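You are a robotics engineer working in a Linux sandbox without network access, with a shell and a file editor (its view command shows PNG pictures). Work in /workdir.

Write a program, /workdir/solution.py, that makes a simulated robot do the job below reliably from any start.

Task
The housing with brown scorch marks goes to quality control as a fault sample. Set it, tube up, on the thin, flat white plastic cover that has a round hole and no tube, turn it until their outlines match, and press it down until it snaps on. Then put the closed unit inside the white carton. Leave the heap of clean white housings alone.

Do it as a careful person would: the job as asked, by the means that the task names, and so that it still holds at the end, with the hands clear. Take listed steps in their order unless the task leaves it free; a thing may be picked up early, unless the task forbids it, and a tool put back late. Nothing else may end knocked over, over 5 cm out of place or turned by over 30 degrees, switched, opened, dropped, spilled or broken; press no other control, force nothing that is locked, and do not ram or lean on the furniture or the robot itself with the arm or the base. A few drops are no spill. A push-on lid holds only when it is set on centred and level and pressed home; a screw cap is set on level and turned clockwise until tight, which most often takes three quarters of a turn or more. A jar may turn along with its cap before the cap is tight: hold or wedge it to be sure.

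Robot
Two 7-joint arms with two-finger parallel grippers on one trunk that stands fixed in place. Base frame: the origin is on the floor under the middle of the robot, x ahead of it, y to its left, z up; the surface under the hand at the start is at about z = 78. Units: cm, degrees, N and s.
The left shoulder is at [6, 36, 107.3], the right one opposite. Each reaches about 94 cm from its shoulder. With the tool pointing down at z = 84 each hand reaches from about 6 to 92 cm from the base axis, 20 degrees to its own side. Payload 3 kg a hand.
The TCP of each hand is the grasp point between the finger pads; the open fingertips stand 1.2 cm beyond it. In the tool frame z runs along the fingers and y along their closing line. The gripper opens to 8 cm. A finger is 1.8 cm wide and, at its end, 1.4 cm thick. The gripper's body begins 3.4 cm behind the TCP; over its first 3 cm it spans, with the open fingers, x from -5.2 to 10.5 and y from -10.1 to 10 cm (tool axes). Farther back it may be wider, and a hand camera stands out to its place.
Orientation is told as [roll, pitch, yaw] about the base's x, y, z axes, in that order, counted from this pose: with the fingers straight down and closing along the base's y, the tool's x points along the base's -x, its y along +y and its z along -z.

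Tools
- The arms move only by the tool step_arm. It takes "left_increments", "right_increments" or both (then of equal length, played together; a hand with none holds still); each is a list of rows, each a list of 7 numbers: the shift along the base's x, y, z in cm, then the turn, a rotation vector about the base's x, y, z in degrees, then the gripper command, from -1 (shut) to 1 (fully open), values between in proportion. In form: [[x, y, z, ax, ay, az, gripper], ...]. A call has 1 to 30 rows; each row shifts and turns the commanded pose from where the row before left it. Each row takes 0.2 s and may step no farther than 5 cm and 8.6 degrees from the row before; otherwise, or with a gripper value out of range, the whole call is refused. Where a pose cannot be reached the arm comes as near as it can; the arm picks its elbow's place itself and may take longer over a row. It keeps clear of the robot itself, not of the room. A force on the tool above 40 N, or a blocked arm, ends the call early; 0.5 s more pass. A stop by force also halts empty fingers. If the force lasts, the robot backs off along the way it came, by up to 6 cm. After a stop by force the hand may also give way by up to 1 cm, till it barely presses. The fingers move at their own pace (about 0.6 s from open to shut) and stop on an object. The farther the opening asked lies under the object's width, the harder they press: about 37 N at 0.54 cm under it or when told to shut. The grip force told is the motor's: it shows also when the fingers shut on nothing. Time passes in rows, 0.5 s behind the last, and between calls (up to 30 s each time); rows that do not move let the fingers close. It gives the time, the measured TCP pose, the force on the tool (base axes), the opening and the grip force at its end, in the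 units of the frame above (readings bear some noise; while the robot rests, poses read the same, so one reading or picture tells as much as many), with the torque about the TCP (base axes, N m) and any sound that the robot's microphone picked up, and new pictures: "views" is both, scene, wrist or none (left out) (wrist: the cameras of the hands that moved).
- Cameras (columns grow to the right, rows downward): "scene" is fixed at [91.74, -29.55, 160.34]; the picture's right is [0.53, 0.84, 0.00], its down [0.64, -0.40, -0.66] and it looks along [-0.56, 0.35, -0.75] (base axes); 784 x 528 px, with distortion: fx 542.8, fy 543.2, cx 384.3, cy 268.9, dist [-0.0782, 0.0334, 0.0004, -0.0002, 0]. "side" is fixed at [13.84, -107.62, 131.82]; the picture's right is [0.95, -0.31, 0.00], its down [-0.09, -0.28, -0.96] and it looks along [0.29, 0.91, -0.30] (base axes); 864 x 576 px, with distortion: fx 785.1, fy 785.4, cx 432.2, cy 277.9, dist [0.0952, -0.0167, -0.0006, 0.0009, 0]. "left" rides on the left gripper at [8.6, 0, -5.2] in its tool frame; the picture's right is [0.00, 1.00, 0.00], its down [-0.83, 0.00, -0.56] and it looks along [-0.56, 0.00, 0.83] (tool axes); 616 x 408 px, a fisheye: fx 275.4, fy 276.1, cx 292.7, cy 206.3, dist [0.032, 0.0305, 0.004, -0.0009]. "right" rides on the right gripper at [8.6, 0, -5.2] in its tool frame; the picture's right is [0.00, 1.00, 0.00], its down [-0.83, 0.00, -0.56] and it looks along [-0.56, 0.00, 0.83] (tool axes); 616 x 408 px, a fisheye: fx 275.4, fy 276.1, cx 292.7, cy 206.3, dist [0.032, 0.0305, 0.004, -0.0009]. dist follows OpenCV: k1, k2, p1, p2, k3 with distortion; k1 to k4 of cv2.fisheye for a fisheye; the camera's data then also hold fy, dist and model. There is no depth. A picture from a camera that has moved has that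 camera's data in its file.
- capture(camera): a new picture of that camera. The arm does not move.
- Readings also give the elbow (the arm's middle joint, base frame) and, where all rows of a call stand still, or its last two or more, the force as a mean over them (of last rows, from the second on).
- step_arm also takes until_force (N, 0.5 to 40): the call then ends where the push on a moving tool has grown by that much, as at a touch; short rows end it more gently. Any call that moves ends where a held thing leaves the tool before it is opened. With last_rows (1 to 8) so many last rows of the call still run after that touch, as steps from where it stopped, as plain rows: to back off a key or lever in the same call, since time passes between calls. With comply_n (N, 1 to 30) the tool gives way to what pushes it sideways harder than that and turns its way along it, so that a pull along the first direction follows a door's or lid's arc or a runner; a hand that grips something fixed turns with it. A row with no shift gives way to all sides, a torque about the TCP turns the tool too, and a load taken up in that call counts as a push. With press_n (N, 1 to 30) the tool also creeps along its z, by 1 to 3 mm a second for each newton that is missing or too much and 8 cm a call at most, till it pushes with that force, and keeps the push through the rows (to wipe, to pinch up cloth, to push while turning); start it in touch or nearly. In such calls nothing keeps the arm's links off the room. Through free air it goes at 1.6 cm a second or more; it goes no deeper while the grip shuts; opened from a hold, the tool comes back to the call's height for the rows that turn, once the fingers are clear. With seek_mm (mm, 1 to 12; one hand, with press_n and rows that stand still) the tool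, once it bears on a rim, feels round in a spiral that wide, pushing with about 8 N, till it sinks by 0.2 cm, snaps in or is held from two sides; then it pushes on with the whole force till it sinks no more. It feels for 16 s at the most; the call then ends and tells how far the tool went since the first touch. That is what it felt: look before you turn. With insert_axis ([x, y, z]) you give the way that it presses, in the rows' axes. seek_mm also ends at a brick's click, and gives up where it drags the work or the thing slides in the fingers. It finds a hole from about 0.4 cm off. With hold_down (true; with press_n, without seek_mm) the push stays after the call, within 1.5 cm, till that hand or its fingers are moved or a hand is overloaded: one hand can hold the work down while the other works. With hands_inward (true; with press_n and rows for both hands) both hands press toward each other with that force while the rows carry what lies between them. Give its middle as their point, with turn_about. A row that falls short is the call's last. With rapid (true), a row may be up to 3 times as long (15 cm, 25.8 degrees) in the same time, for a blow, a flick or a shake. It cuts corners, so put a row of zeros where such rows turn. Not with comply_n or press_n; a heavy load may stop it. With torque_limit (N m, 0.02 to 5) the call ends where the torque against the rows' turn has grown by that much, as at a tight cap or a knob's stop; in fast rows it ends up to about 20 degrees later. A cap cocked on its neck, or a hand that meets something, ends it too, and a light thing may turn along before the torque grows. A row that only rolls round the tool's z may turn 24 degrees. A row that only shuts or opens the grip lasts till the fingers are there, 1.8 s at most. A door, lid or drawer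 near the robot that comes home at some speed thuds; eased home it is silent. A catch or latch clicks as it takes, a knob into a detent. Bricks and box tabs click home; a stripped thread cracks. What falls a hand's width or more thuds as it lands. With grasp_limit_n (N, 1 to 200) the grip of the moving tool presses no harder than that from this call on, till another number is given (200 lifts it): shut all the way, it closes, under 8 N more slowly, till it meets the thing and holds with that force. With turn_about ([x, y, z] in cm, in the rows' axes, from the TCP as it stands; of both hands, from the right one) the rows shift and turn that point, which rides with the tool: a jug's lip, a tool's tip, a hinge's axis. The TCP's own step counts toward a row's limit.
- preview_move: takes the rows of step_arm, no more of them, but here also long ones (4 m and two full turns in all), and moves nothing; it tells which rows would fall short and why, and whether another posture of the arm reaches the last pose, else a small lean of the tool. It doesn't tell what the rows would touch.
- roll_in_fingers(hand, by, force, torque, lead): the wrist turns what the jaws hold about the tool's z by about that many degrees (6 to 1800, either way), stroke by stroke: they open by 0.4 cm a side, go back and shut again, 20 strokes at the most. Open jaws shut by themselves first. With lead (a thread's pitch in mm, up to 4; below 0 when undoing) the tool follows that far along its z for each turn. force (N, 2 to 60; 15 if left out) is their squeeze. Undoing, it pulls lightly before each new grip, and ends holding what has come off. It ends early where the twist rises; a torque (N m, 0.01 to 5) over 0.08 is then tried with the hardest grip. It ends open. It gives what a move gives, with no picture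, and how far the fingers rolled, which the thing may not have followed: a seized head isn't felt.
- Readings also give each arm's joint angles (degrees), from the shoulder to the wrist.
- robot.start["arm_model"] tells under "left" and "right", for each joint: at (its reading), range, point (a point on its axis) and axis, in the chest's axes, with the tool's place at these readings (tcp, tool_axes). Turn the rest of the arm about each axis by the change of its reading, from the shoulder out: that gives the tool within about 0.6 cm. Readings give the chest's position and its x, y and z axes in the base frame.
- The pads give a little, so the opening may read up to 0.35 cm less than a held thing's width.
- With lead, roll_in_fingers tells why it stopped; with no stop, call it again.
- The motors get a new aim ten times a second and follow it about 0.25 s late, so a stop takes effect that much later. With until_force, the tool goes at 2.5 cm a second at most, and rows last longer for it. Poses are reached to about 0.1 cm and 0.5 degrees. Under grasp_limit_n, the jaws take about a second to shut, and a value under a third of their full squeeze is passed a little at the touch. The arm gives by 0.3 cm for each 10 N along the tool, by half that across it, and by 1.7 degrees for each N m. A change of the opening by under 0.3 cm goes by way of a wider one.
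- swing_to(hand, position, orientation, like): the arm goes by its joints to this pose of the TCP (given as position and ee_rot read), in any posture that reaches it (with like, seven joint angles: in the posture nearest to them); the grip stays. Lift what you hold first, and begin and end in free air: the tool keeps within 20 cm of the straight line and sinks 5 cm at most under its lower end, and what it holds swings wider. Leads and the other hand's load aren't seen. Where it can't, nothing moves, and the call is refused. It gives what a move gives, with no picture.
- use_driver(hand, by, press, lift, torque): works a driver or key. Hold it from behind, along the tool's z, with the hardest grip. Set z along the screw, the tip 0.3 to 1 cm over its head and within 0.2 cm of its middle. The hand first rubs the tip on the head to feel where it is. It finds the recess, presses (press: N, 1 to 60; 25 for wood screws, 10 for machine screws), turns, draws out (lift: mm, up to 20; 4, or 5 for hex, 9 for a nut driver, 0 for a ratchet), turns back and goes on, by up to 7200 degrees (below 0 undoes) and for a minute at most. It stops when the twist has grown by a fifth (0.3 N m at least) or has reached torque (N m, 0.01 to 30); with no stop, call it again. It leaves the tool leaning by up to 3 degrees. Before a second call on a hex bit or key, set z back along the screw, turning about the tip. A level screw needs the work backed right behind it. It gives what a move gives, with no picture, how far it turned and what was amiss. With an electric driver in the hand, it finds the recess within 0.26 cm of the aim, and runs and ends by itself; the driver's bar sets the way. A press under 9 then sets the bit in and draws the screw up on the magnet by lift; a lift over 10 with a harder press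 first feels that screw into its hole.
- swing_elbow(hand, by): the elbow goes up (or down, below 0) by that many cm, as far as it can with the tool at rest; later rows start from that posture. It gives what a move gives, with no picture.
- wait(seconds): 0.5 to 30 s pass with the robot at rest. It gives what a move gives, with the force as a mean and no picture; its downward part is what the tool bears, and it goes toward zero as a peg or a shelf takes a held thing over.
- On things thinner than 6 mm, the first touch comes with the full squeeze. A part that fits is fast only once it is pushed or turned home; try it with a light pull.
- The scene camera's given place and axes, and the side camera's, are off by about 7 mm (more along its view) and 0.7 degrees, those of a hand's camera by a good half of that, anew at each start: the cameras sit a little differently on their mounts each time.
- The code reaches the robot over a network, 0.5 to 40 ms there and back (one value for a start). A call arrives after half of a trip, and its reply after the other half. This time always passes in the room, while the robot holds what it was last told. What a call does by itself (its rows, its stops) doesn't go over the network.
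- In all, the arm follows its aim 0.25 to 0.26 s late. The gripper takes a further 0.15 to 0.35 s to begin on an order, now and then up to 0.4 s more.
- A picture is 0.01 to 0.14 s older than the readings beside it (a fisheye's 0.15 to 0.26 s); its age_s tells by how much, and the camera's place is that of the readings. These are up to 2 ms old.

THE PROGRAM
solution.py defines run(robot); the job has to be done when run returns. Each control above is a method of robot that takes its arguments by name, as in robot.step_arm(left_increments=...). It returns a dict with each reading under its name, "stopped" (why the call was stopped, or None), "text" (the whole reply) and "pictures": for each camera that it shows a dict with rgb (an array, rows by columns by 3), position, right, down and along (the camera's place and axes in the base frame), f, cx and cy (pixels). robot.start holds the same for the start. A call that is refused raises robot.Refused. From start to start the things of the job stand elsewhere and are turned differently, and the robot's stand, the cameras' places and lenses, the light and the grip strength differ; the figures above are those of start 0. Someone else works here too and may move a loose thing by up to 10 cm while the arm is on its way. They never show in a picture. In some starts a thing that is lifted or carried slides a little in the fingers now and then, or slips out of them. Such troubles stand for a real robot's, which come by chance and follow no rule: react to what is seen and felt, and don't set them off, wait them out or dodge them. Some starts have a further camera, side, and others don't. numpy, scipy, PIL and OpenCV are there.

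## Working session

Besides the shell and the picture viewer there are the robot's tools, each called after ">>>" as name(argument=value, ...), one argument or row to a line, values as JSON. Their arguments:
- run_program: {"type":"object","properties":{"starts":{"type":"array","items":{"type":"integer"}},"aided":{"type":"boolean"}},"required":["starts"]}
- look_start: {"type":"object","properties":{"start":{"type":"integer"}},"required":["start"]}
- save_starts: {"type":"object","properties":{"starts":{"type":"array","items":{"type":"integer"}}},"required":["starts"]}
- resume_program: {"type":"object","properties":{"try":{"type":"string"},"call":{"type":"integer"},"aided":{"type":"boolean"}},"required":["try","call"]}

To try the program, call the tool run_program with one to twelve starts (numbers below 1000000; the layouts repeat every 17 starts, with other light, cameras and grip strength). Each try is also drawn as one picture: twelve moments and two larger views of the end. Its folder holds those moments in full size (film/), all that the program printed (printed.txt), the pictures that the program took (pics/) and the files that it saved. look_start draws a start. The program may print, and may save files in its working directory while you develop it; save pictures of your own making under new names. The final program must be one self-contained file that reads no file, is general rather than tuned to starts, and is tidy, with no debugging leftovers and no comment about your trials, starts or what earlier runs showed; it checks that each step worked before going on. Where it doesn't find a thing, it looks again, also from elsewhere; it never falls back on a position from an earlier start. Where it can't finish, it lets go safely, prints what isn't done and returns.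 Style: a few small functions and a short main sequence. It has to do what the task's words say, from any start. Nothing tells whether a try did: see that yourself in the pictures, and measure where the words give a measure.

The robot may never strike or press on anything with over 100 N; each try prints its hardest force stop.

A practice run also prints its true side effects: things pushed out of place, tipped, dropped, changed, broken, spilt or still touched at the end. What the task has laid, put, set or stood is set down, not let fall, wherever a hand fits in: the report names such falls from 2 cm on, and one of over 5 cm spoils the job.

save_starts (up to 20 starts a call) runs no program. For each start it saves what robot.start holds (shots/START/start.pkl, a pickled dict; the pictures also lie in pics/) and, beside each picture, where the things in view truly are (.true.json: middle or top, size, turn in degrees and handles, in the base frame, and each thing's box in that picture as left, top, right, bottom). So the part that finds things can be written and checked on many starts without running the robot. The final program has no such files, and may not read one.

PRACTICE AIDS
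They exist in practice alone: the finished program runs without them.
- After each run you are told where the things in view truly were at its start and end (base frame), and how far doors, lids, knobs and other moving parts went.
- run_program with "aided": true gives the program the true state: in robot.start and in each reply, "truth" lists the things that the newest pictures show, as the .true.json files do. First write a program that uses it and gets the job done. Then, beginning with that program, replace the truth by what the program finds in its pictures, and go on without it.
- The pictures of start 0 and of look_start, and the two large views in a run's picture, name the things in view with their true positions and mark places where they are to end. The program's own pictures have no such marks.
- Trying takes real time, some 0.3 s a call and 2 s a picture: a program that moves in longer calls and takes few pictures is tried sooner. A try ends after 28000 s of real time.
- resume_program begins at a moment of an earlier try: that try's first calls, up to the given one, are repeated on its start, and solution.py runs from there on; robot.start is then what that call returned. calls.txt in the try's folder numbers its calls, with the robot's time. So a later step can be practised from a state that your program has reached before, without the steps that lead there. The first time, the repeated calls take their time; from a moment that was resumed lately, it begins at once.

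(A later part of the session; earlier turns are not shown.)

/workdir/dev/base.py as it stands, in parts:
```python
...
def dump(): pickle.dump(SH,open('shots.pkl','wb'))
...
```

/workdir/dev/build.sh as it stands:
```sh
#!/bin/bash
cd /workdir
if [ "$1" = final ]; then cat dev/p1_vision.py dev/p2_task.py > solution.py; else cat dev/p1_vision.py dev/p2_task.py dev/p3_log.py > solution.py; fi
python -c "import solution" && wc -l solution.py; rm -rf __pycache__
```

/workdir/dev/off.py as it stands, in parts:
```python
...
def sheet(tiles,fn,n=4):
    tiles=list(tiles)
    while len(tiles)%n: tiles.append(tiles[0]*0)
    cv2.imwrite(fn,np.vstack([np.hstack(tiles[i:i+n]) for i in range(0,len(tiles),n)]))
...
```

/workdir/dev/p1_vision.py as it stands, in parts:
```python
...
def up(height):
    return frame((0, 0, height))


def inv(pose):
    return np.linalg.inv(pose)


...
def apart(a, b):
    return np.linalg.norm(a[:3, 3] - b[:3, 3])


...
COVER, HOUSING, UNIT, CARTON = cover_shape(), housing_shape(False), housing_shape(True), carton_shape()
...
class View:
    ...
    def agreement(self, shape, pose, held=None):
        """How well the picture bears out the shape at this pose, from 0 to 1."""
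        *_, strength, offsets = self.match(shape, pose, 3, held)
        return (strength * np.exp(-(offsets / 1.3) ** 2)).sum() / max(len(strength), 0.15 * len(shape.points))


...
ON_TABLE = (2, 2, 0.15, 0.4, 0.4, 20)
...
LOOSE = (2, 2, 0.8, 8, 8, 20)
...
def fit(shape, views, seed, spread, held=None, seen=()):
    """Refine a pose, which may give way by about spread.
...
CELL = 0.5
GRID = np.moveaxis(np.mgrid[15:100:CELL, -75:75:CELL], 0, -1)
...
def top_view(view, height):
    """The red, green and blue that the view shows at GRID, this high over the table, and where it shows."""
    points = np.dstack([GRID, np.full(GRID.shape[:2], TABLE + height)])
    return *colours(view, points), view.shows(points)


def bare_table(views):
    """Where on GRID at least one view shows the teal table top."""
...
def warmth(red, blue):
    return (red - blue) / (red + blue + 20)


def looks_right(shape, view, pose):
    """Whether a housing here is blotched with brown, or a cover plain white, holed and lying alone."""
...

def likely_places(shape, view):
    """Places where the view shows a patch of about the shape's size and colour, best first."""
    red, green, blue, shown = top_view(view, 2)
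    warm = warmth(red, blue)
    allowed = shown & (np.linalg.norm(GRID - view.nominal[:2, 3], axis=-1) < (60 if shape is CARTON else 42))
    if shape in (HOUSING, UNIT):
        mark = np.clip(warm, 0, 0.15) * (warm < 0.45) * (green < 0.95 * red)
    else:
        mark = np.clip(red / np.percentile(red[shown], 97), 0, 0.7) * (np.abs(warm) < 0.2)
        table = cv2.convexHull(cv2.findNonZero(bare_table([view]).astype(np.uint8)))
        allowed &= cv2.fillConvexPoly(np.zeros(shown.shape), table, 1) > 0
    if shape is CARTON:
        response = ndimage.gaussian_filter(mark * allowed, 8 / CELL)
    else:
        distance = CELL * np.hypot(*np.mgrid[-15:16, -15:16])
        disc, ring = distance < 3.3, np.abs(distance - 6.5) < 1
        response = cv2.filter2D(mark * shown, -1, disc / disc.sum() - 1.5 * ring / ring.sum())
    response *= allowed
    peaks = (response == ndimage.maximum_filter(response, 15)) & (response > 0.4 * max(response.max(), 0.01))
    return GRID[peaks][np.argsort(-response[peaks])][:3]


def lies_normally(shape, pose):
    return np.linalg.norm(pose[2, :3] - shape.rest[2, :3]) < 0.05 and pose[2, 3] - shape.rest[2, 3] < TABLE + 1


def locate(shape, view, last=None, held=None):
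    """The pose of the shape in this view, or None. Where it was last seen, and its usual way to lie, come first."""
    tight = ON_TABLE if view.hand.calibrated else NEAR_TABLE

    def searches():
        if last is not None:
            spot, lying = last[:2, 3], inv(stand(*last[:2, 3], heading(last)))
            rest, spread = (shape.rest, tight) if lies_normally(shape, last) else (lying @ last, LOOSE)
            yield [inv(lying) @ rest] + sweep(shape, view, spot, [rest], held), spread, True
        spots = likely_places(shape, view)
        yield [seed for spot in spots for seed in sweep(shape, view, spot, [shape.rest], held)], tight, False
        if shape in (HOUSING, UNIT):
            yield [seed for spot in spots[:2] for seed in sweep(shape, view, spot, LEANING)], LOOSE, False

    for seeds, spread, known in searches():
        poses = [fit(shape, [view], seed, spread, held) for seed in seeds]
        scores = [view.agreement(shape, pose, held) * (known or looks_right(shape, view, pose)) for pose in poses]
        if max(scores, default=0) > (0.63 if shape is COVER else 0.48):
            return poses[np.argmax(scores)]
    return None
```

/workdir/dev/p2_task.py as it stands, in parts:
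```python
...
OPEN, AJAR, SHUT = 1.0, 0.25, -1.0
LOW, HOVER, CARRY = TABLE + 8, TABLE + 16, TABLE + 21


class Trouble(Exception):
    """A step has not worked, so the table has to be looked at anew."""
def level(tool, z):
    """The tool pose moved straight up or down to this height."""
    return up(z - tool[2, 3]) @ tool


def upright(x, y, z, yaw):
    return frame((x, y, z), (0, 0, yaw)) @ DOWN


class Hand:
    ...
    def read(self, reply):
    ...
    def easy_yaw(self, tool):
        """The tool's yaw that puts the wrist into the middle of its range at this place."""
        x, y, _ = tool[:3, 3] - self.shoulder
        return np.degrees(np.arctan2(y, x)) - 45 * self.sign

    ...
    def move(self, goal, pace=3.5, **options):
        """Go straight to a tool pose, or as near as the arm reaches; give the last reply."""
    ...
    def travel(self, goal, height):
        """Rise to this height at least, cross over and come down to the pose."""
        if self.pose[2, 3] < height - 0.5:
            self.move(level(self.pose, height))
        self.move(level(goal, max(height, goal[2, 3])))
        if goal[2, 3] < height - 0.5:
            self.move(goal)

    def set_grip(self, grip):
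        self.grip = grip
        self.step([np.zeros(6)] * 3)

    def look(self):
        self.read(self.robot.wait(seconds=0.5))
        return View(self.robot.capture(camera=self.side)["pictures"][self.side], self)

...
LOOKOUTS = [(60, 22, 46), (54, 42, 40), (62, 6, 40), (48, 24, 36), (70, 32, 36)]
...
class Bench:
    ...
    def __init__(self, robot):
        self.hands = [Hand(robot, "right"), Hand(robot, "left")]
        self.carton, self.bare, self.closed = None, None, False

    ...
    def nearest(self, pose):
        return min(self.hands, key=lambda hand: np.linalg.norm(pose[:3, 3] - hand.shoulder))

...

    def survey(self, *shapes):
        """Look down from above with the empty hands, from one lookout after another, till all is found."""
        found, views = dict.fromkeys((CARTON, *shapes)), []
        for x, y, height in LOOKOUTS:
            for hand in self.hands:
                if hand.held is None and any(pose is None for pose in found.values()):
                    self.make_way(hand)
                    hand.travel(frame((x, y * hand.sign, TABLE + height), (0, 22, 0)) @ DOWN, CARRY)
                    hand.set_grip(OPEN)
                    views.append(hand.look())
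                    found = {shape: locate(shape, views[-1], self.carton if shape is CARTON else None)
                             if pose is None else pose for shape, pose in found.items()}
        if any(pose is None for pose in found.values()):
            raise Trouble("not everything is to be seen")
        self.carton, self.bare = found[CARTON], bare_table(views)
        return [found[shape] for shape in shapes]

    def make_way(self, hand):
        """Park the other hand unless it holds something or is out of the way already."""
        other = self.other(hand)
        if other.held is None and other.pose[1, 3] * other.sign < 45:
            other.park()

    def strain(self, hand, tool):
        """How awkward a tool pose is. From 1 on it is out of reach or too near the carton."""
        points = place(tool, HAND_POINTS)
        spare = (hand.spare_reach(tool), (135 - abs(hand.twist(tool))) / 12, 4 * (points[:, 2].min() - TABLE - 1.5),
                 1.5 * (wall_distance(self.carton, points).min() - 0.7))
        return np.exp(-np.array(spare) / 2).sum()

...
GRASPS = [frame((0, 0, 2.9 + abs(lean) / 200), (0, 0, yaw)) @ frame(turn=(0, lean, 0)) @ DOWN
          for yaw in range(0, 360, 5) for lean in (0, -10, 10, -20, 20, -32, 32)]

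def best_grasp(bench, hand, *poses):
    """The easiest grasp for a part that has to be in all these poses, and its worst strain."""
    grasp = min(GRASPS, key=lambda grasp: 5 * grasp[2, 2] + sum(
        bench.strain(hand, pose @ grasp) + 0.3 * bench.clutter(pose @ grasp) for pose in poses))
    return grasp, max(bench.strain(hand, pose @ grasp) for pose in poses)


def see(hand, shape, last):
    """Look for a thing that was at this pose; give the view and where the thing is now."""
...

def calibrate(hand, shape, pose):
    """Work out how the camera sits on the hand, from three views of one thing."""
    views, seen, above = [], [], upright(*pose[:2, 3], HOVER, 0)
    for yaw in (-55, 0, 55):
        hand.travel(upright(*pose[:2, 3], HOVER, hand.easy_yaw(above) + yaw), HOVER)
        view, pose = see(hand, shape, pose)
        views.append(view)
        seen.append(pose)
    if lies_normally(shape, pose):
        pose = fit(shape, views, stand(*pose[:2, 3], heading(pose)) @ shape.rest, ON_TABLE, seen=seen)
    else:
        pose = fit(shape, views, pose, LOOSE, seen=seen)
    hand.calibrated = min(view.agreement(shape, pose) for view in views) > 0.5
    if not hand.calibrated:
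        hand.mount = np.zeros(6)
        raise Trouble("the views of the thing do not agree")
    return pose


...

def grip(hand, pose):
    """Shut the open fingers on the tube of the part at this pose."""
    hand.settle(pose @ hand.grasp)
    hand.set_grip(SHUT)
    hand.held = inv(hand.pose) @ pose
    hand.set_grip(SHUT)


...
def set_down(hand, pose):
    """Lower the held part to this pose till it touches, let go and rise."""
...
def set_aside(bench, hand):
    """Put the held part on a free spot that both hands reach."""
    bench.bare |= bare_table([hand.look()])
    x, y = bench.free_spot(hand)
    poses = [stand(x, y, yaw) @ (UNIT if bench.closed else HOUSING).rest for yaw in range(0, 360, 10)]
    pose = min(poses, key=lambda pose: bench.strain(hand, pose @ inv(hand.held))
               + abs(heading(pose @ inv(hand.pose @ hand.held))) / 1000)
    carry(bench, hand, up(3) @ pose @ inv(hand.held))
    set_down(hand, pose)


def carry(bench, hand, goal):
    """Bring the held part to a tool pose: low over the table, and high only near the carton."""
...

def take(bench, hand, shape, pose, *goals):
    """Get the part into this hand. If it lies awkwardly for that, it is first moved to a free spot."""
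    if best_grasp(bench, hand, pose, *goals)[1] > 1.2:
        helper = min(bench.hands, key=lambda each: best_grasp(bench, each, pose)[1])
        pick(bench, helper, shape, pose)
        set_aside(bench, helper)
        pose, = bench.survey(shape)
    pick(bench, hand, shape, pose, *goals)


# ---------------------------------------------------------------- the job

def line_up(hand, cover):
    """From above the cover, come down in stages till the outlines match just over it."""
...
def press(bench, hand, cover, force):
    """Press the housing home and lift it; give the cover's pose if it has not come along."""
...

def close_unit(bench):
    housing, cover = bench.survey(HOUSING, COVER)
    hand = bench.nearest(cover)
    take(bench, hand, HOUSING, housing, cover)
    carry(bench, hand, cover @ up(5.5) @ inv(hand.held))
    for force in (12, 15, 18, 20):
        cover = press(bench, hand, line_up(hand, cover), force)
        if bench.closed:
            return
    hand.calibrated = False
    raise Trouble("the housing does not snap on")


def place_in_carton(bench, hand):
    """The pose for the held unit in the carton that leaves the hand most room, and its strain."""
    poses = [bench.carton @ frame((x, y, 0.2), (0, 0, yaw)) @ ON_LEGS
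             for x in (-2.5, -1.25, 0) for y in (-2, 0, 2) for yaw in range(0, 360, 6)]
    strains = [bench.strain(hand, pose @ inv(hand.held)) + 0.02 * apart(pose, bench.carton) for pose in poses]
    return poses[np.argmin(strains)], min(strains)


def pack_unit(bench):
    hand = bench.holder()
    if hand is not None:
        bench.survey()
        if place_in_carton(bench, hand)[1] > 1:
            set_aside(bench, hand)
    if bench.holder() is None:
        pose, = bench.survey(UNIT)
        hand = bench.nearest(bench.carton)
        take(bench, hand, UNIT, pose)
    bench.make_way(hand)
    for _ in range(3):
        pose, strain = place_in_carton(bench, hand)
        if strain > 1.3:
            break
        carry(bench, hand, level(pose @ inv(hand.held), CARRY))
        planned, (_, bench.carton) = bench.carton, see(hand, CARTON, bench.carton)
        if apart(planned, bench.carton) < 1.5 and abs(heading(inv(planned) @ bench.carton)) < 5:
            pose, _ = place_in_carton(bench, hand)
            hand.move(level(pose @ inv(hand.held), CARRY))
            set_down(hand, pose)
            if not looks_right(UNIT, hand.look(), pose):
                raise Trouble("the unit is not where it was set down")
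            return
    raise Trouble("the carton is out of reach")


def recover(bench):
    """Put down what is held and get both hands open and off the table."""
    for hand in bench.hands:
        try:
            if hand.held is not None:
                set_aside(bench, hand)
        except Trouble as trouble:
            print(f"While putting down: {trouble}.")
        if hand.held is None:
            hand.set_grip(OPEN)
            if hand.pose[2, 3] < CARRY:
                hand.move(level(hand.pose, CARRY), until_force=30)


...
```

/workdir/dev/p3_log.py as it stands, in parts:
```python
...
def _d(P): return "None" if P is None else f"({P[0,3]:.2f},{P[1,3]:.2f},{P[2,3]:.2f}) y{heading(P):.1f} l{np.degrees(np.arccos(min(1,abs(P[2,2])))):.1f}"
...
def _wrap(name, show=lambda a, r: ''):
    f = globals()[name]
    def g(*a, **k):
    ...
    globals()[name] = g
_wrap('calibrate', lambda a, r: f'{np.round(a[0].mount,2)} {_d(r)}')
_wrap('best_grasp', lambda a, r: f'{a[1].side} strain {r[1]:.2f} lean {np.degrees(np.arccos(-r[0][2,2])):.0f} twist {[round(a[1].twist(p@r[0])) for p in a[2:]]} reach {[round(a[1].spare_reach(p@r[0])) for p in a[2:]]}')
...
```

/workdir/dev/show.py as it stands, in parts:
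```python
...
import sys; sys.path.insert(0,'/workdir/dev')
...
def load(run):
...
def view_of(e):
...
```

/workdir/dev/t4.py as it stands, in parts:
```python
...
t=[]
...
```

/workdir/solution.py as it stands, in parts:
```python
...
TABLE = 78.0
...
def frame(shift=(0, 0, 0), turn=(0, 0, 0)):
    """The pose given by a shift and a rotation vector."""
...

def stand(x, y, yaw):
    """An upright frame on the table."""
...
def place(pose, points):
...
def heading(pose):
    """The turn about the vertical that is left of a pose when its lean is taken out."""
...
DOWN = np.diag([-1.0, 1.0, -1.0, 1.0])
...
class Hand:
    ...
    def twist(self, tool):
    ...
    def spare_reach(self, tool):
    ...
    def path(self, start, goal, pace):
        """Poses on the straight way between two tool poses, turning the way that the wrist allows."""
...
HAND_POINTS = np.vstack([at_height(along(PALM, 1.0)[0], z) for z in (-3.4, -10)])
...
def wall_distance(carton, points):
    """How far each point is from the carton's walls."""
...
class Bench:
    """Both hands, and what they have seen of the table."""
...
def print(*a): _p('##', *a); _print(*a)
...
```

View /workdir/runs/014_start11/film.png

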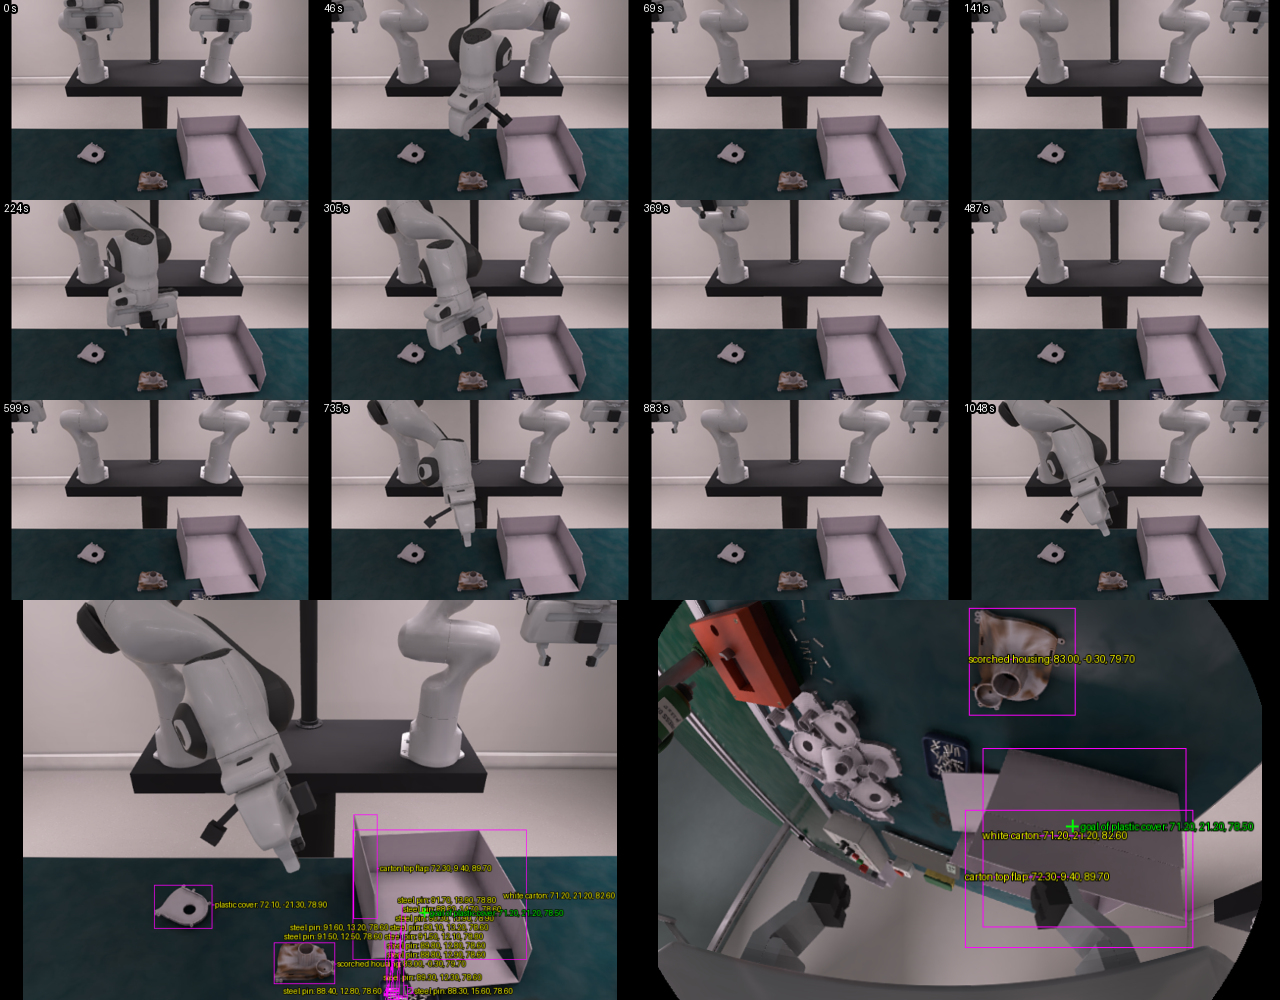

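```bash
cd /workdir && cat > dev/t5.py <<'E'
import sys; sys.path.insert(0,'/workdir')
from solution import *
import types
class R: start={**{s+'_ee_rot':[0,0,0] for s in('left','right')},**{s+'_position':[60,0,110] for s in('left','right')},**{s+'_finger_gap':8 for s in('left','right')},'time_s':0,'stopped':None,'text':''}
b=Bench(R); b.carton=stand(71.2,21.2,-175.8); pose=stand(83.03,-0.03,-90)
for h in b.hands:
    out=[]
    for yaw in range(0,360,5):
        for lean in (0,10,15,20,23,26,29,32,38,45,-10,-20,-26,-32,-38,-45):
            g=frame((0,0,2.9+abs(lean)/200),(0,0,yaw))@frame(turn=(0,lean,0))@DOWN; t=pose@g; P=place(t,HAND_POINTS)
            r,tw,z,w=h.spare_reach(t),h.twist(t),P[:,2].min()-TABLE,wall_distance(b.carton,P).min()
            if r>-0.3 and z>.5 and w>.7 and abs(tw)<160: out.append((min(r,z-.5,w-.7),lean,round(heading(t@DOWN)),round(r,1),round(tw),round(z,1),round(w,1)))
    print(h.side); [sys.stdout.write(str(o[1:])+'\n') for o in sorted(out,reverse=True)[:22]]
E
python dev/t5.py; rm -f log.txt; python - <<'E'
import pickle,glob
s=pickle.load(open(glob.glob('/workdir/shots/*/start.pkl')[0],'rb'))
for side in('left','right'):
    print(side,[ (j['at'],j['range']) for j in s['arm_model'][side]['joints']] if 'joints' in s['arm_model'][side] else s['arm_model'][side])
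E
```

```text
right
(38, -130, np.float64(2.4), 160, np.float64(2.5), np.float64(3.3))
(38, -135, np.float64(2.7), 155, np.float64(2.5), np.float64(2.6))
(32, -135, np.float64(1.9), 155, np.float64(3.1), np.float64(2.4))
(32, -130, np.float64(1.6), 160, np.float64(3.1), np.float64(3.0))
(38, -140, np.float64(2.9), 150, np.float64(2.5), np.float64(2.1))
(29, -135, np.float64(1.4), 155, np.float64(3.4), np.float64(2.2))
(45, -130, np.float64(3.1), 160, np.float64(1.8), np.float64(3.6))
(45, -135, np.float64(3.3), 155, np.float64(1.8), np.float64(3.0))
(45, -140, np.float64(3.5), 150, np.float64(1.8), np.float64(2.4))
(45, -145, np.float64(3.6), 145, np.float64(1.8), np.float64(1.9))
(32, -140, np.float64(2.1), 150, np.float64(3.1), np.float64(1.8))
(29, -130, np.float64(1.1), 160, np.float64(3.4), np.float64(2.8))
(29, -140, np.float64(1.5), 150, np.float64(3.4), np.float64(1.7))
(38, -145, np.float64(3.0), 145, np.float64(2.5), np.float64(1.6))
(26, -140, np.float64(1.0), 150, np.float64(3.8), np.float64(1.6))
(-26, 40, np.float64(1.0), -30, np.float64(1.4), np.float64(1.6))
(26, -135, np.float64(0.8), 155, np.float64(3.8), np.float64(2.1))
(-26, 45, np.float64(0.8), -25, np.float64(1.4), np.float64(2.1))
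(45, -150, np.float64(3.6), 140, np.float64(1.8), np.float64(1.4))
(32, -145, np.float64(2.2), 145, np.float64(3.1), np.float64(1.4))
(26, -130, np.float64(0.6), 160, np.float64(3.8), np.float64(2.6))
(-26, 50, np.float64(0.6), -20, np.float64(1.4), np.float64(2.6))
left
(26, 130, np.float64(0.5), -160, np.float64(3.8), np.float64(1.3))
(45, -155, np.float64(0.5), -85, np.float64(1.8), np.float64(1.0))
(29, 130, np.float64(1.1), -160, np.float64(3.4), np.float64(0.9))
(23, 135, np.float64(0.1), -155, np.float64(4.1), np.float64(1.1))
(26, 135, np.float64(0.8), -155, np.float64(3.8), np.float64(0.7))
(38, -155, np.float64(-0.1), -85, np.float64(2.5), np.float64(0.8))
(23, 130, np.float64(-0.1), -160, np.float64(4.1), np.float64(1.7))
left {'at': [6.32, -0.71, 2.43, 114.16, 0.03, 66.54, 8.72], 'range': [[-164.0, 164.0], [-99.0, 99.0], [-164.0, 164.0], [6.0, 174.0], [-164.0, 164.0], [-33.0, 179.0], [-209.0, 119.0]], 'point': [[6.0, 36.0, 0.0], [6.0, 36.0, 0.0], [5.61, 36.04, 31.6], [13.76, 34.79, 31.7], [51.83, 28.94, 23.99], [51.83, 28.94, 23.99], [60.53, 27.6, 13.29]], 'axis': [[0.0, 0.0, -1.0], [0.11, 0.9939, 0.0], [0.0124, -0.0014, -0.9999], [0.152, 0.9884, 0.0005], [-0.9068, 0.1392, 0.3979], [0.1518, 0.9884, 0.0], [-0.0002, 0.0, 1.0]], 'slides': [False, False, False, False, False, False, False], 'tcp': [60.53, 27.6, 3.29], 'tool_axes': [[-1.0, 0.0003, -0.0002], [0.0003, 1.0, 0.0], [0.0002, 0.0, -1.0]]}
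right {'at': [5.66, -10.91, 4.48, 116.03, 0.88, 74.86, 9.84], 'range': [[-164.0, 164.0], [-99.0, 99.0], [-164.0, 164.0], [6.0, 174.0], [-164.0, 164.0], [-33.0, 179.0], [-209.0, 119.0]], 'point': [[6.0, -36.0, 0.0], [6.0, -36.0, 0.0], [0.05, -36.59, 31.03], [8.02, -35.15, 32.59], [46.64, -28.33, 30.52], [46.64, -28.33, 30.52], [55.31, -26.83, 19.82]], 'axis': [[0.0, 0.0, 1.0], [-0.0987, 0.9951, 0.0], [-0.1884, -0.0187, 0.9819], [-0.1747, 0.9845, -0.0148], [0.9511, 0.1649, -0.2612], [-0.1708, 0.9853, 0.0], [-0.0001, 0.0, -1.0]], 'slides': [False, False, False, False, False, False, False], 'tcp': [55.31, -26.83, 9.82], 'tool_axes': [[-1.0, 0.0002, 0.0001], [0.0002, 1.0, 0.0], [-0.0001, 0.0, -1.0]]}
```

```bash
cd /workdir && cat > dev/t6.py <<'E'
import sys,re,glob; sys.path.insert(0,'/workdir/dev')
from show import *
import os
cases=[]
for d in sorted(glob.glob('runs/009*')+glob.glob('runs/01[014]*')):
    r=os.path.basename(d)
    if not os.path.exists(d+'/log.pkl'): continue
    L=load(r); txt=open(d+'/log.txt').read()
    for i,e in enumerate(L):
        for n,p,l in e['fits']:
            if n in('housing','unit') and p is not None and e['held'] is None and e['pose'][0][2]>108 and r!='014_start11':
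                cases.append((r,i,'far',e,p[:2,3]))
    if 'Done' in txt:
        m=re.findall(r'set_down \((\S+),(\S+),(\S+)\) y(\S+)',txt)[-1]
        cases.append((r,len(L)-1,'carton',L[-1],np.array([float(m[0]),float(m[1])])))
pre=[]
for r,i,k,e,c in cases:
    v=view_of(e); pre.append((r,i,k,v,top_view(v,2),c))
pickle.dump([(r,i,k,v.nominal,tv,c) for r,i,k,v,tv,c in pre],open('/tmp/spots.pkl','wb')); print(len(pre))
E
python dev/t6.py; cat > dev/t7.py <<'E'
import sys; sys.path.insert(0,'/workdir/dev')
from off import *
C=pickle.load(open('/tmp/spots.pkl','rb'))
distance = CELL * np.hypot(*np.mgrid[-15:16, -15:16]); disc, ring = distance < 3.3, np.abs(distance - 6.5) < 1
def ranks(f):
    out={'far':[], 'carton':[]}
    for r,i,k,nom,(red,green,blue,shown),c in C:
        allowed = shown & (np.linalg.norm(GRID - nom[:2, 3], axis=-1) < 42)
        response=f(red,green,blue,shown)*allowed
        peaks = (response == ndimage.maximum_filter(response, 15)) & (response > 0.2 * max(response.max(), 0.001))
        P=GRID[peaks][np.argsort(-response[peaks])]
        k_=[j for j,p in enumerate(P) if np.hypot(*(p-c))<3]
        out[k].append(k_[0] if k_ else 9)
    return {k:np.bincount(np.minimum(v,4),minlength=5).tolist() for k,v in out.items()}
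def K(m,w): return cv2.filter2D(m.astype(np.float32),-1,disc/disc.sum()-w*ring/ring.sum())
def old(r,g,b,s): w=warmth(r,b); return K(np.clip(w,0,.15)*(w<.45)*(g<.95*r)*s,1.5)
print('old',ranks(old))
for cl in (.15,.3):
  for rw in (1,1.5):
    def f(r,g,b,s): w=warmth(r,b); return K(np.clip(w,0,cl)*(w<.45)*(g<.95*r)*s,rw)
    print('clip',cl,rw,ranks(f))
    for pc in (90,97):
      def f(r,g,b,s):
        w=warmth(r,b); m=np.minimum(np.minimum(r,g),b); white=s&(m>np.percentile(m[s],pc)); w=w-np.median(w[white])
        return K(np.clip(w,0,cl)*(w<.45)*(g<.95*r)*s,rw)
      print('  wb',pc,ranks(f))
      def f(r,g,b,s):
        m=np.minimum(np.minimum(r,g),b); white=s&(m>np.percentile(m[s],pc)); r,g,b=[c*np.median(g[white])/np.median(c[white]) for c in (r,g,b)]
        w=warmth(r,b)
        return K(np.clip(np.minimum(w,2*warmth(r,g)),0,cl)*(w<.4)*s,rw)
      print('  wb3',pc,ranks(f))
E
python dev/t7.py
```

```text
93
old {'far': [51, 12, 5, 2, 3], 'carton': [14, 3, 1, 1, 1]}
clip 0.15 1 {'far': [37, 15, 9, 5, 7], 'carton': [15, 3, 0, 1, 1]}
  wb 90 {'far': [2, 5, 7, 9, 50], 'carton': [17, 3, 0, 0, 0]}
  wb3 90 {'far': [19, 27, 15, 8, 4], 'carton': [20, 0, 0, 0, 0]}
  wb 97 {'far': [4, 6, 9, 8, 46], 'carton': [16, 4, 0, 0, 0]}
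  wb3 97 {'far': [17, 32, 14, 3, 7], 'carton': [19, 1, 0, 0, 0]}
clip 0.15 1.5 {'far': [51, 12, 5, 2, 3], 'carton': [14, 3, 1, 1, 1]}
  wb 90 {'far': [3, 8, 13, 14, 35], 'carton': [17, 3, 0, 0, 0]}
  wb3 90 {'far': [22, 27, 17, 5, 2], 'carton': [20, 0, 0, 0, 0]}
  wb 97 {'far': [6, 7, 14, 16, 30], 'carton': [16, 3, 0, 0, 1]}
  wb3 97 {'far': [24, 27, 20, 2, 0], 'carton': [19, 0, 0, 0, 1]}
clip 0.3 1 {'far': [3, 7, 13, 13, 37], 'carton': [12, 7, 1, 0, 0]}
  wb 90 {'far': [0, 5, 6, 5, 57], 'carton': [12, 6, 2, 0, 0]}
  wb3 90 {'far': [19, 31, 11, 9, 3], 'carton': [20, 0, 0, 0, 0]}
  wb 97 {'far': [0, 6, 7, 8, 52], 'carton': [11, 8, 1, 0, 0]}
  wb3 97 {'far': [16, 33, 15, 6, 3], 'carton': [19, 1, 0, 0, 0]}
clip 0.3 1.5 {'far': [7, 18, 18, 13, 17], 'carton': [12, 5, 2, 0, 1]}
  wb 90 {'far': [0, 5, 7, 5, 56], 'carton': [14, 4, 2, 0, 0]}
  wb3 90 {'far': [20, 34, 15, 2, 2], 'carton': [20, 0, 0, 0, 0]}
  wb 97 {'far': [3, 5, 5, 8, 52], 'carton': [11, 7, 2, 0, 0]}
  wb3 97 {'far': [24, 33, 13, 2, 1], 'carton': [19, 1, 0, 0, 0]}
```

```bash
cd /workdir && cat > dev/t8.py <<'E'
import sys; sys.path.insert(0,'/workdir/dev')
from off import *
C=pickle.load(open('/tmp/spots.pkl','rb'))
distance = CELL * np.hypot(*np.mgrid[-15:16, -15:16]); disc, ring = distance < 3.3, np.abs(distance - 6.5) < 1
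def K(m,w): return cv2.filter2D(m.astype(np.float32),-1,disc/disc.sum()-w*ring/ring.sum())
t=[]
for r_,i,k,nom,(r,g,b,s),c in C[::7][:12]:
    im=np.dstack([b,g,r]); m=np.minimum(np.minimum(r,g),b); white=s&(m>np.percentile(m[s],97)); r,g,b=[x*np.median(g[white])/np.median(x[white]) for x in (r,g,b)]
    w=warmth(r,b); mark=np.clip(np.minimum(w,2*warmth(r,g)),0,.15)*(w<.4)*s
    allowed = s & (np.linalg.norm(GRID - nom[:2, 3], axis=-1) < 42)
    resp=K(mark,1.5)*allowed; peaks = (resp == ndimage.maximum_filter(resp, 15)) & (resp > 0.2 * resp.max())
    im=(255*(np.dstack([b,g,r]).clip(0,255)/255)**.7*s[...,None]).astype(np.uint8)
    im=np.vstack([im,np.dstack([(mark/.15*255).astype(np.uint8)]*3)]).copy()
    for j,p in enumerate(GRID[peaks][np.argsort(-resp[peaks])][:3]):
        q=((p-GRID[0,0])/CELL).astype(int); cv2.circle(im,(int(q[1]),int(q[0])),10,[(0,255,0),(0,255,255),(0,0,255)][j],1)
    t.append(im)
sheet(t,'/tmp/a.png',4)
E
python dev/t8.py
```

```text
(no output)
```

View /tmp/a.png

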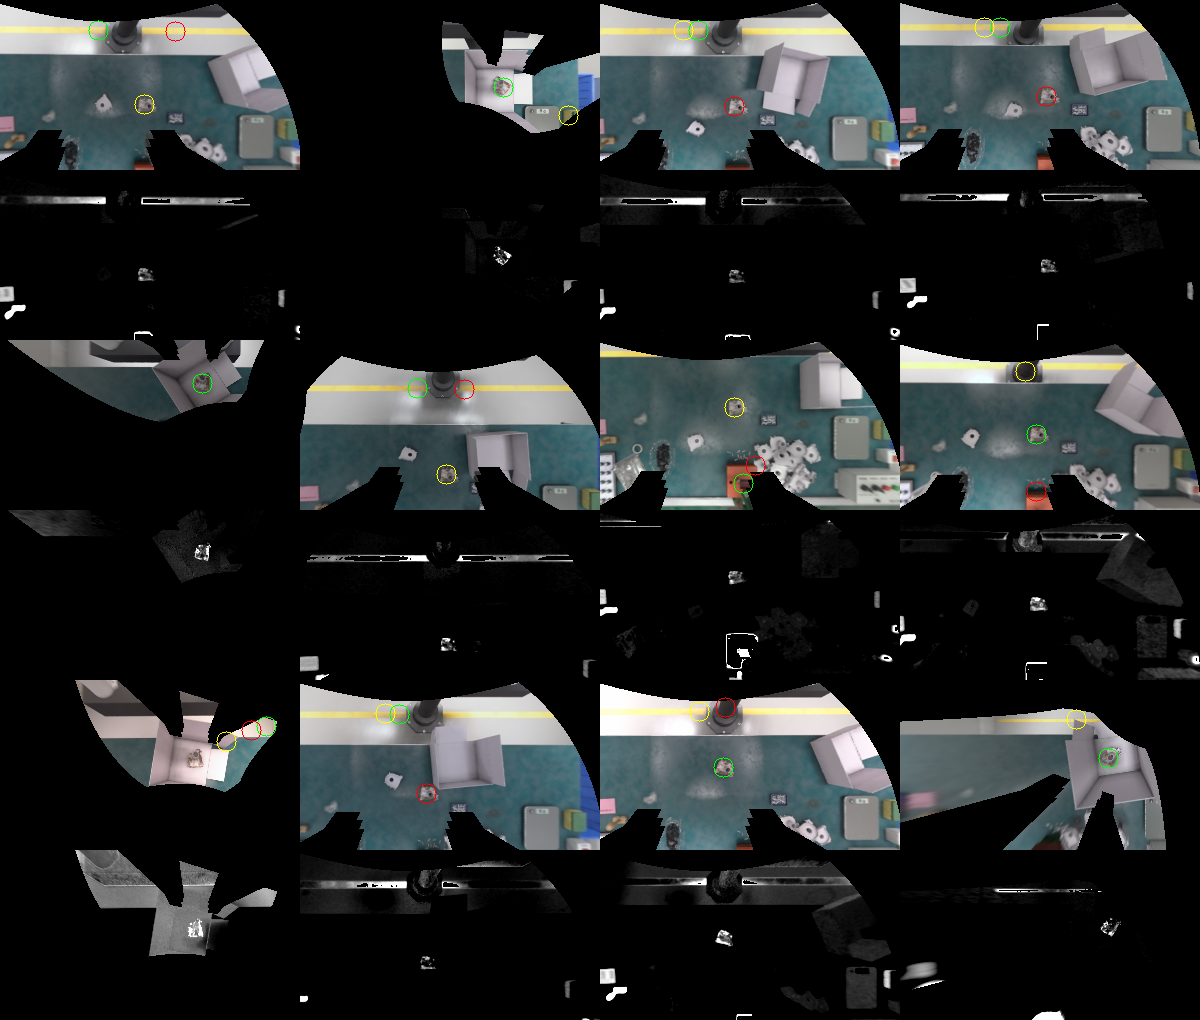

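```bash
cd /workdir && python - <<'E'
import re
s=open('dev/t7.py').read().split("print('old'")[0]
s+='''
for pc in (90,97):
 for sig in (2,3):
  for k in (.6,1):
   for lim in (.3,.4,1):
      def f(r,g,b,s):
        m=np.minimum(np.minimum(r,g),b); white=s&(m>np.percentile(m[s],pc)); r,g,b=[c/np.median(c[white])*200 for c in (r,g,b)]
        w=warmth(r,b); mark=np.clip(np.minimum(w,2*warmth(r,g)),0,.2)*s
        sm=ndimage.gaussian_filter(mark*(w<lim),sig*1.5)
        return sm-k*cv2.dilate(ndimage.gaussian_filter(mark,sig),ring.astype(np.uint8))
      print(pc,sig,k,lim,ranks(f))
'''
open('dev/t7.py','w').write(s)
E
python dev/t7.py
```

```text
90 2 0.6 0.3 {'far': [53, 11, 0, 0, 9], 'carton': [18, 0, 0, 0, 2]}
90 2 0.6 0.4 {'far': [43, 10, 9, 2, 9], 'carton': [17, 1, 0, 0, 2]}
90 2 0.6 1 {'far': [10, 19, 20, 9, 15], 'carton': [17, 1, 0, 0, 2]}
90 2 1 0.3 {'far': [71, 2, 0, 0, 0], 'carton': [18, 0, 0, 0, 2]}
90 2 1 0.4 {'far': [71, 1, 0, 1, 0], 'carton': [17, 1, 0, 0, 2]}
90 2 1 1 {'far': [54, 15, 1, 1, 2], 'carton': [17, 1, 0, 0, 2]}
90 3 0.6 0.3 {'far': [69, 4, 0, 0, 0], 'carton': [20, 0, 0, 0, 0]}
90 3 0.6 0.4 {'far': [58, 11, 3, 1, 0], 'carton': [20, 0, 0, 0, 0]}
90 3 0.6 1 {'far': [18, 38, 11, 5, 1], 'carton': [20, 0, 0, 0, 0]}
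90 3 1 0.3 {'far': [73, 0, 0, 0, 0], 'carton': [20, 0, 0, 0, 0]}
90 3 1 0.4 {'far': [73, 0, 0, 0, 0], 'carton': [19, 1, 0, 0, 0]}
90 3 1 1 {'far': [59, 14, 0, 0, 0], 'carton': [19, 1, 0, 0, 0]}
97 2 0.6 0.3 {'far': [54, 11, 0, 0, 8], 'carton': [18, 0, 0, 0, 2]}
97 2 0.6 0.4 {'far': [44, 10, 10, 1, 8], 'carton': [17, 1, 0, 0, 2]}
97 2 0.6 1 {'far': [11, 17, 22, 12, 11], 'carton': [17, 1, 0, 0, 2]}
97 2 1 0.3 {'far': [71, 2, 0, 0, 0], 'carton': [18, 0, 0, 0, 2]}
97 2 1 0.4 {'far': [71, 2, 0, 0, 0], 'carton': [17, 1, 0, 0, 2]}
97 2 1 1 {'far': [55, 16, 1, 0, 1], 'carton': [17, 1, 0, 0, 2]}
97 3 0.6 0.3 {'far': [70, 3, 0, 0, 0], 'carton': [20, 0, 0, 0, 0]}
97 3 0.6 0.4 {'far': [59, 11, 3, 0, 0], 'carton': [19, 1, 0, 0, 0]}
97 3 0.6 1 {'far': [27, 30, 11, 4, 1], 'carton': [19, 1, 0, 0, 0]}
97 3 1 0.3 {'far': [73, 0, 0, 0, 0], 'carton': [20, 0, 0, 0, 0]}
97 3 1 0.4 {'far': [73, 0, 0, 0, 0], 'carton': [19, 1, 0, 0, 0]}
97 3 1 1 {'far': [60, 13, 0, 0, 0], 'carton': [19, 1, 0, 0, 0]}
```

```bash
cd /workdir && cp dev/p1_vision.py dev/p1_old.txt && cp dev/p2_task.py dev/p2_old.txt && python - <<'E'
s=open('dev/p1_vision.py').read()
a=s.index('def likely_places'); b=s.index('def lies_normally')
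s=s[:a]+'''def likely_places(shape, view):
    """Places where the view shows a patch of about the shape's size and colour, best first."""
    red, green, blue, shown = top_view(view, 2)
    distance = CELL * np.hypot(*np.mgrid[-15:16, -15:16])
    disc, ring = distance < 3.3, np.abs(distance - 6.5) < 1
    allowed = shown & (np.linalg.norm(GRID - view.nominal[:2, 3], axis=-1) < (60 if shape is CARTON else 42))
    if shape in (HOUSING, UNIT):
        white = shown & (green >= np.percentile(green[shown], 95))
        red, green, blue = (200 * each / np.median(each[white]) for each in (red, green, blue))
        brown = np.clip(np.minimum(warmth(red, blue), 2 * warmth(red, green)), 0, 0.2) * shown
        response = ndimage.gaussian_filter(brown * (warmth(red, blue) < 0.35), 4.5)
        response -= cv2.dilate(ndimage.gaussian_filter(brown, 3), ring.astype(np.uint8))
    else:
        white = np.clip(red / np.percentile(red[shown], 97), 0, 0.7) * (np.abs(warmth(red, blue)) < 0.2) * shown
        table = np.argwhere(bare_table([view]))[:, ::-1]
        allowed &= len(table) > 2 and cv2.fillConvexPoly(np.zeros(shown.shape), cv2.convexHull(table), 1) > 0
        response = (ndimage.gaussian_filter(white * allowed, 8 / CELL) if shape is CARTON
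                    else cv2.filter2D(white, -1, disc / disc.sum() - 1.5 * ring / ring.sum()))
    response *= allowed
    peaks = (response == ndimage.maximum_filter(response, 15)) & (response > 0.3 * max(response.max(), 0.005))
    return GRID[peaks][np.argsort(-response[peaks])][:3]


'''+s[b:]
a=s.index('    for seeds, spread, known in searches():')
s=s[:a]+'''    found, best = None, 0.63 if shape is COVER else 0.48
    for seeds, spread, known in searches():
        for pose in (fit(shape, [view], seed, spread, held) for seed in seeds):
            score = view.agreement(shape, pose, held) * (known or looks_right(shape, view, pose))
            if score > best:
                found, best = pose, score
        if found is not None and (best > 0.65 or apart(view.nominal, found) > 30):
            break
    return found
'''
open('dev/p1_vision.py','w').write(s)

s=open('dev/p2_task.py').read()
def rep(old,new):
    global s
    assert s.count(old)==1,old
    s=s.replace(old,new)
def between(a,b,new):
    global s
    i=s.index(a); j=s.index(b,i) if b else len(s); s=s[:i]+new+s[j:]
between('    def survey(self','    def make_way','''    def lookouts(self):
        """Hands and places to look from; one of them is over the carton once that is known."""
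        for number, (x, y, height) in enumerate(LOOKOUTS):
            for hand in self.hands:
                yield hand, (x, y * hand.sign, TABLE + height)
            if number == 0 and self.carton is not None and self.closed:
                yield self.nearest(self.carton), self.carton[:3, 3] + (2, 0, 28)

    def survey(self, *shapes):
        """Look down with the empty hands till the carton and the shapes are found; all but the first may be None."""
        found, views = dict.fromkeys((CARTON, *shapes)), []
        for hand, spot in self.lookouts():
            if hand.held is None and any(pose is None for pose in found.values()):
                self.make_way(hand)
                hand.travel(frame(np.add(spot, (0, 0, 2 * self.vain_searches)), (0, 22, 0)) @ DOWN, CARRY)
                hand.set_grip(OPEN)
                views.append(hand.look())
                found = {shape: locate(shape, views[-1], self.carton if shape is CARTON else None)
                         if pose is None else pose for shape, pose in found.items()}
        self.vain_searches += any(pose is None for pose in found.values())
        if any(found[shape] is None for shape in (CARTON, *shapes[:1])):
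            raise Trouble("the carton or the scorched housing is not to be seen")
        self.carton, self.bare = found[CARTON], bare_table(views)
        return [found[shape] for shape in shapes]

''')
rep("self.carton, self.bare, self.closed = None, None, False","self.carton, self.bare, self.closed, self.vain_searches = None, None, False, 0")
rep("4 * (points[:, 2].min() - TABLE - 1.5)","5 * (points[:, 2].min() - TABLE - 0.7)")
rep("(0, -10, 10, -20, 20, -32, 32)","(0, -10, 10, -20, 20, -26, 26, -32, 32)")
between('def calibrate','def grip(','''def inspect(bench, hand, shape, pose):
    """Look at a part from close by and give its pose.

    The first time, a hand looks from three sides, which also tells how its camera sits on it.
    """
    bench.make_way(hand)
    views, seen, above = [], [], upright(*pose[:2, 3], HOVER, 0)
    for yaw in (0,) if hand.calibrated else (-55, 0, 55):
        hand.travel(upright(*pose[:2, 3], HOVER, hand.easy_yaw(above) + yaw), HOVER)
        view, pose = see(hand, shape, pose)
        views.append(view)
        seen.append(pose)
    if hand.calibrated:
        return pose
    if lies_normally(shape, pose):
        pose = fit(shape, views, stand(*pose[:2, 3], heading(pose)) @ shape.rest, ON_TABLE, seen=seen)
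    else:
        pose = fit(shape, views, pose, LOOSE, seen=seen)
    hand.calibrated = min(view.agreement(shape, pose) for view in views) > 0.5
    if not hand.calibrated:
        hand.mount = np.zeros(6)
        raise Trouble("the views of the part do not agree")
    return pose


def pick(bench, hand, shape, pose, *goals):
    """Grip the part by its tube, so that the hand can also bring it to the goals."""
    bench.make_way(hand)
    if not hand.calibrated:
        pose = inspect(bench, hand, shape, pose)
    hand.grasp, strain = best_grasp(bench, hand, pose, *goals)
    if strain > TOO_HARD:
        raise Trouble("the part is out of reach")
    hand.grip = AJAR
    hand.travel(level(pose @ hand.grasp, HOVER), HOVER)
    for height in (4, 0):
        _, seen = see(hand, shape, pose)
        if apart(seen, pose) > 1.5 or abs(heading(inv(pose) @ seen)) > 10:
            raise Trouble("the part has been moved")
        pose = seen
        hand.move(pose @ up(height) @ hand.grasp, 1.5, until_force=8)
        if apart(hand.pose, pose @ up(height) @ hand.grasp) > 0.5:
            raise Trouble("the fingers met something on the way down")
    grip(hand, pose)


''')
rep('''    carry(bench, hand, up(3) @ pose @ inv(hand.held))
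    set_down(hand, pose)
''','''    carry(bench, hand, up(3) @ pose @ inv(hand.held))
    set_down(hand, pose)
    return pose
''')
rep('"""Put the held part on a free spot that both hands reach."""','"""Put the held part on a free spot that both hands reach; give its new pose."""')
between('def take(','# ----------------------------------------------------------------  the job'.replace('  the',' the'),'''def move_aside(bench, shape, pose):
    """Bring the part to a free spot with the hand that gets at it best; give its new pose."""
    hand = min(bench.hands, key=lambda hand: best_grasp(bench, hand, pose)[1])
    pick(bench, hand, shape, pose)
    return set_aside(bench, hand)


def look_over(bench, hand, shape, pose):
    """Inspect the part with this hand if it gets there easily, or else with the nearest."""
    return inspect(bench, hand if best_grasp(bench, hand, pose)[1] < AWKWARD else bench.nearest(pose), shape, pose)


def take(bench, hand, shape, pose, *goals):
    """Get the part into this hand. If it lies awkwardly for that, it is first moved to a free spot."""
    if best_grasp(bench, hand, pose, *goals)[1] > AWKWARD:
        pose = move_aside(bench, shape, pose)
    pick(bench, hand, shape, pose, *goals)


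''')
rep("LOW, HOVER, CARRY = TABLE + 8, TABLE + 16, TABLE + 21\n","LOW, HOVER, CARRY = TABLE + 8, TABLE + 16, TABLE + 21\nAWKWARD, TOO_HARD = 1.2, 1.8\n")
between('def close_unit','def place_in_carton','''def close_unit(bench):
    if bench.closed:
        return
    housing, cover = bench.survey(HOUSING, COVER)
    hand = bench.nearest(housing if cover is None else cover)
    housing = look_over(bench, hand, HOUSING, housing)
    if cover is None and not lies_normally(HOUSING, housing):
        move_aside(bench, HOUSING, housing)
        raise Trouble("the housing lay on the cover")
    if cover is None:
        raise Trouble("the cover is not to be seen")
    take(bench, hand, HOUSING, housing, cover)
    carry(bench, hand, cover @ up(5.5) @ inv(hand.held))
    for force in (12, 15, 18, 20):
        cover = press(bench, hand, line_up(hand, cover), force)
        if bench.closed:
            return
    hand.calibrated = False
    raise Trouble("the housing does not snap on")


''')
rep('''        take(bench, hand, UNIT, pose)
''','''        pose = look_over(bench, hand, UNIT, pose)
        inside = (np.abs(inv(bench.carton) @ pose)[:3, 3] < (7, 9, 5)).all()
        if inside and min(best_grasp(bench, each, pose)[1] for each in bench.hands) > TOO_HARD:
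            print("The unit has slipped into a corner of the carton, where no hand fits in to set it down anew.")
            return
        take(bench, hand, UNIT, pose)
''')
between('def recover',None,'''def let_go(bench):
    """Put down what is held and get both hands off the table."""
    for hand in bench.hands:
        if hand.held is not None:
            set_aside(bench, hand)
        if hand.pose[2, 3] < CARRY - 1:
            hand.set_grip(AJAR)
            hand.move(level(hand.pose, CARRY), until_force=30)


def attempt(robot, bench, *steps):
    """Whether all of the steps went through."""
    try:
        for step in steps:
            step(bench)
    except (Trouble, robot.Refused) as trouble:
        print(f"Setback: {trouble}.")
        return False
    return True


def run(robot):
    bench = Bench(robot)
    done = any(attempt(robot, bench, let_go, close_unit, pack_unit) for _ in range(16) if bench.vain_searches < 4)
    any(attempt(robot, bench, let_go) for _ in range(3))
    if done:
        print("Done: the closed unit lies in the carton.")
    else:
        print("Not done: the unit is " + ("closed, but" if bench.closed else "not closed and") + " not set down in the carton.")
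''')
open('dev/p2_task.py','w').write(s)
s=open('dev/p3_log.py').read()
s=s.replace("_wrap('calibrate', lambda a, r: f'{np.round(a[0].mount,2)} {_d(r)}')","_wrap('inspect', lambda a, r: f'{np.round(a[1].mount,2)} {_d(r)}')")
open('dev/p3_log.py','w').write(s)
E
dev/build.sh && time python dev/t2.py && python dev/t4.py
```

```text
945 solution.py
0 R | housing r[0]/1 0.65 | c cover r[0]/3 0.83 |  carton r[0]/3 0.64
0 L | housing r[0]/1 0.60 | c cover r[]/3 none |  carton r[0]/2 0.68
1 R | housing r[]/2 0.58 | c cover r[0]/3 0.81 |  carton r[]/3 -
1 L | housing r[0]/2 0.57 | c cover r[]/3 none |  carton r[0]/2 0.76
2 R | housing r[]/1 0.53 WRONG 34.0 167 | c cover r[0]/3 0.83 |  carton r[0]/3 0.72
2 L | housing r[]/1 none | c cover r[]/3 none |  carton r[0]/2 0.78
3 R | housing r[1]/2 0.61 | c cover r[0]/3 0.80 |  carton r[0]/2 0.86
3 L | housing r[0]/2 0.57 | c cover r[]/3 none |  carton r[0]/1 0.81
4 R | housing r[0]/1 0.61 | c cover r[0]/3 0.79 |  carton r[0]/2 0.65
4 L | housing r[0]/1 0.57 | c cover r[]/3 none |  carton r[0]/2 0.74
5 R | housing r[0]/1 0.56 | c cover r[0]/3 0.73 |  carton r[0]/3 0.67
5 L | housing r[0]/1 0.61 | c cover r[]/3 none |  carton r[0]/3 0.77
6 R | housing r[]/1 none | c cover r[0]/3 0.76 |  carton r[]/3 -
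6 L | housing r[0]/1 0.54 | c cover r[]/3 none |  carton r[0]/2 0.71
7 R | housing r[0]/1 0.67 | c cover r[0]/3 0.75 |  carton r[0]/3 0.75
7 L | housing r[]/1 0.54 WRONG 44.7 -178 | c cover r[]/3 none |  carton r[0]/3 0.72
8 R | housing r[]/1 0.61 WRONG 33.1 166 | c cover r[0]/3 0.81 |  carton r[0]/3 0.70
8 L | housing r[1]/2 0.56 | c cover r[]/3 none |  carton r[0]/2 0.73
011_start10 ag 0.72 spots [1.4] [(0.2, -1), (0.8, -65), (1.2, -107)] True
011_start12 ag 0.55 spots [0.5] [(0.1, -3), (1.2, -109), (2.8, 74)] True
011_start13 ag 0.70 spots [2.1, 31.3] [(0.2, -1), (1.6, -144), (1.3, 106)] True
011_start15 ag 0.61 spots [0.3, 37.1] [(0.3, 3), (1.0, 177), (1.3, -104)] True
011_start17 ag 0.59 spots [1.4] [(0.2, -1), (1.8, -48), (1.3, -132)] True
011_start18 ag 0.49 spots [1.7] [(0.2, 1), (1.1, -100), (2.6, 138)] True
010_start5 ag 0.52 spots [1.4] [(0.2, -1), (1.1, -101), (2.5, -48)] True
010_start6 ag 0.47 spots [1.3] [(0.2, 0), (2.5, 124), (0.7, -168)] True
010_start7 ag 0.64 spots [1.3] [(0.3, -3), (2.1, 56), (1.2, 98)] True
010_start8 ag 0.65 spots [1.6] [(0.3, 0), (2.5, -107), (1.2, 94)] True
010_start9 ag 0.61 spots [0.6] [(0.3, 1), (1.3, -112), (1.4, 126)] True
011_start21 ag 0.74 spots [0.8] [(0.2, 1), (0.6, 48), (2.4, 95)] True
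real	3m45.188s
user	3m39.075s
sys	0m5.055s
```

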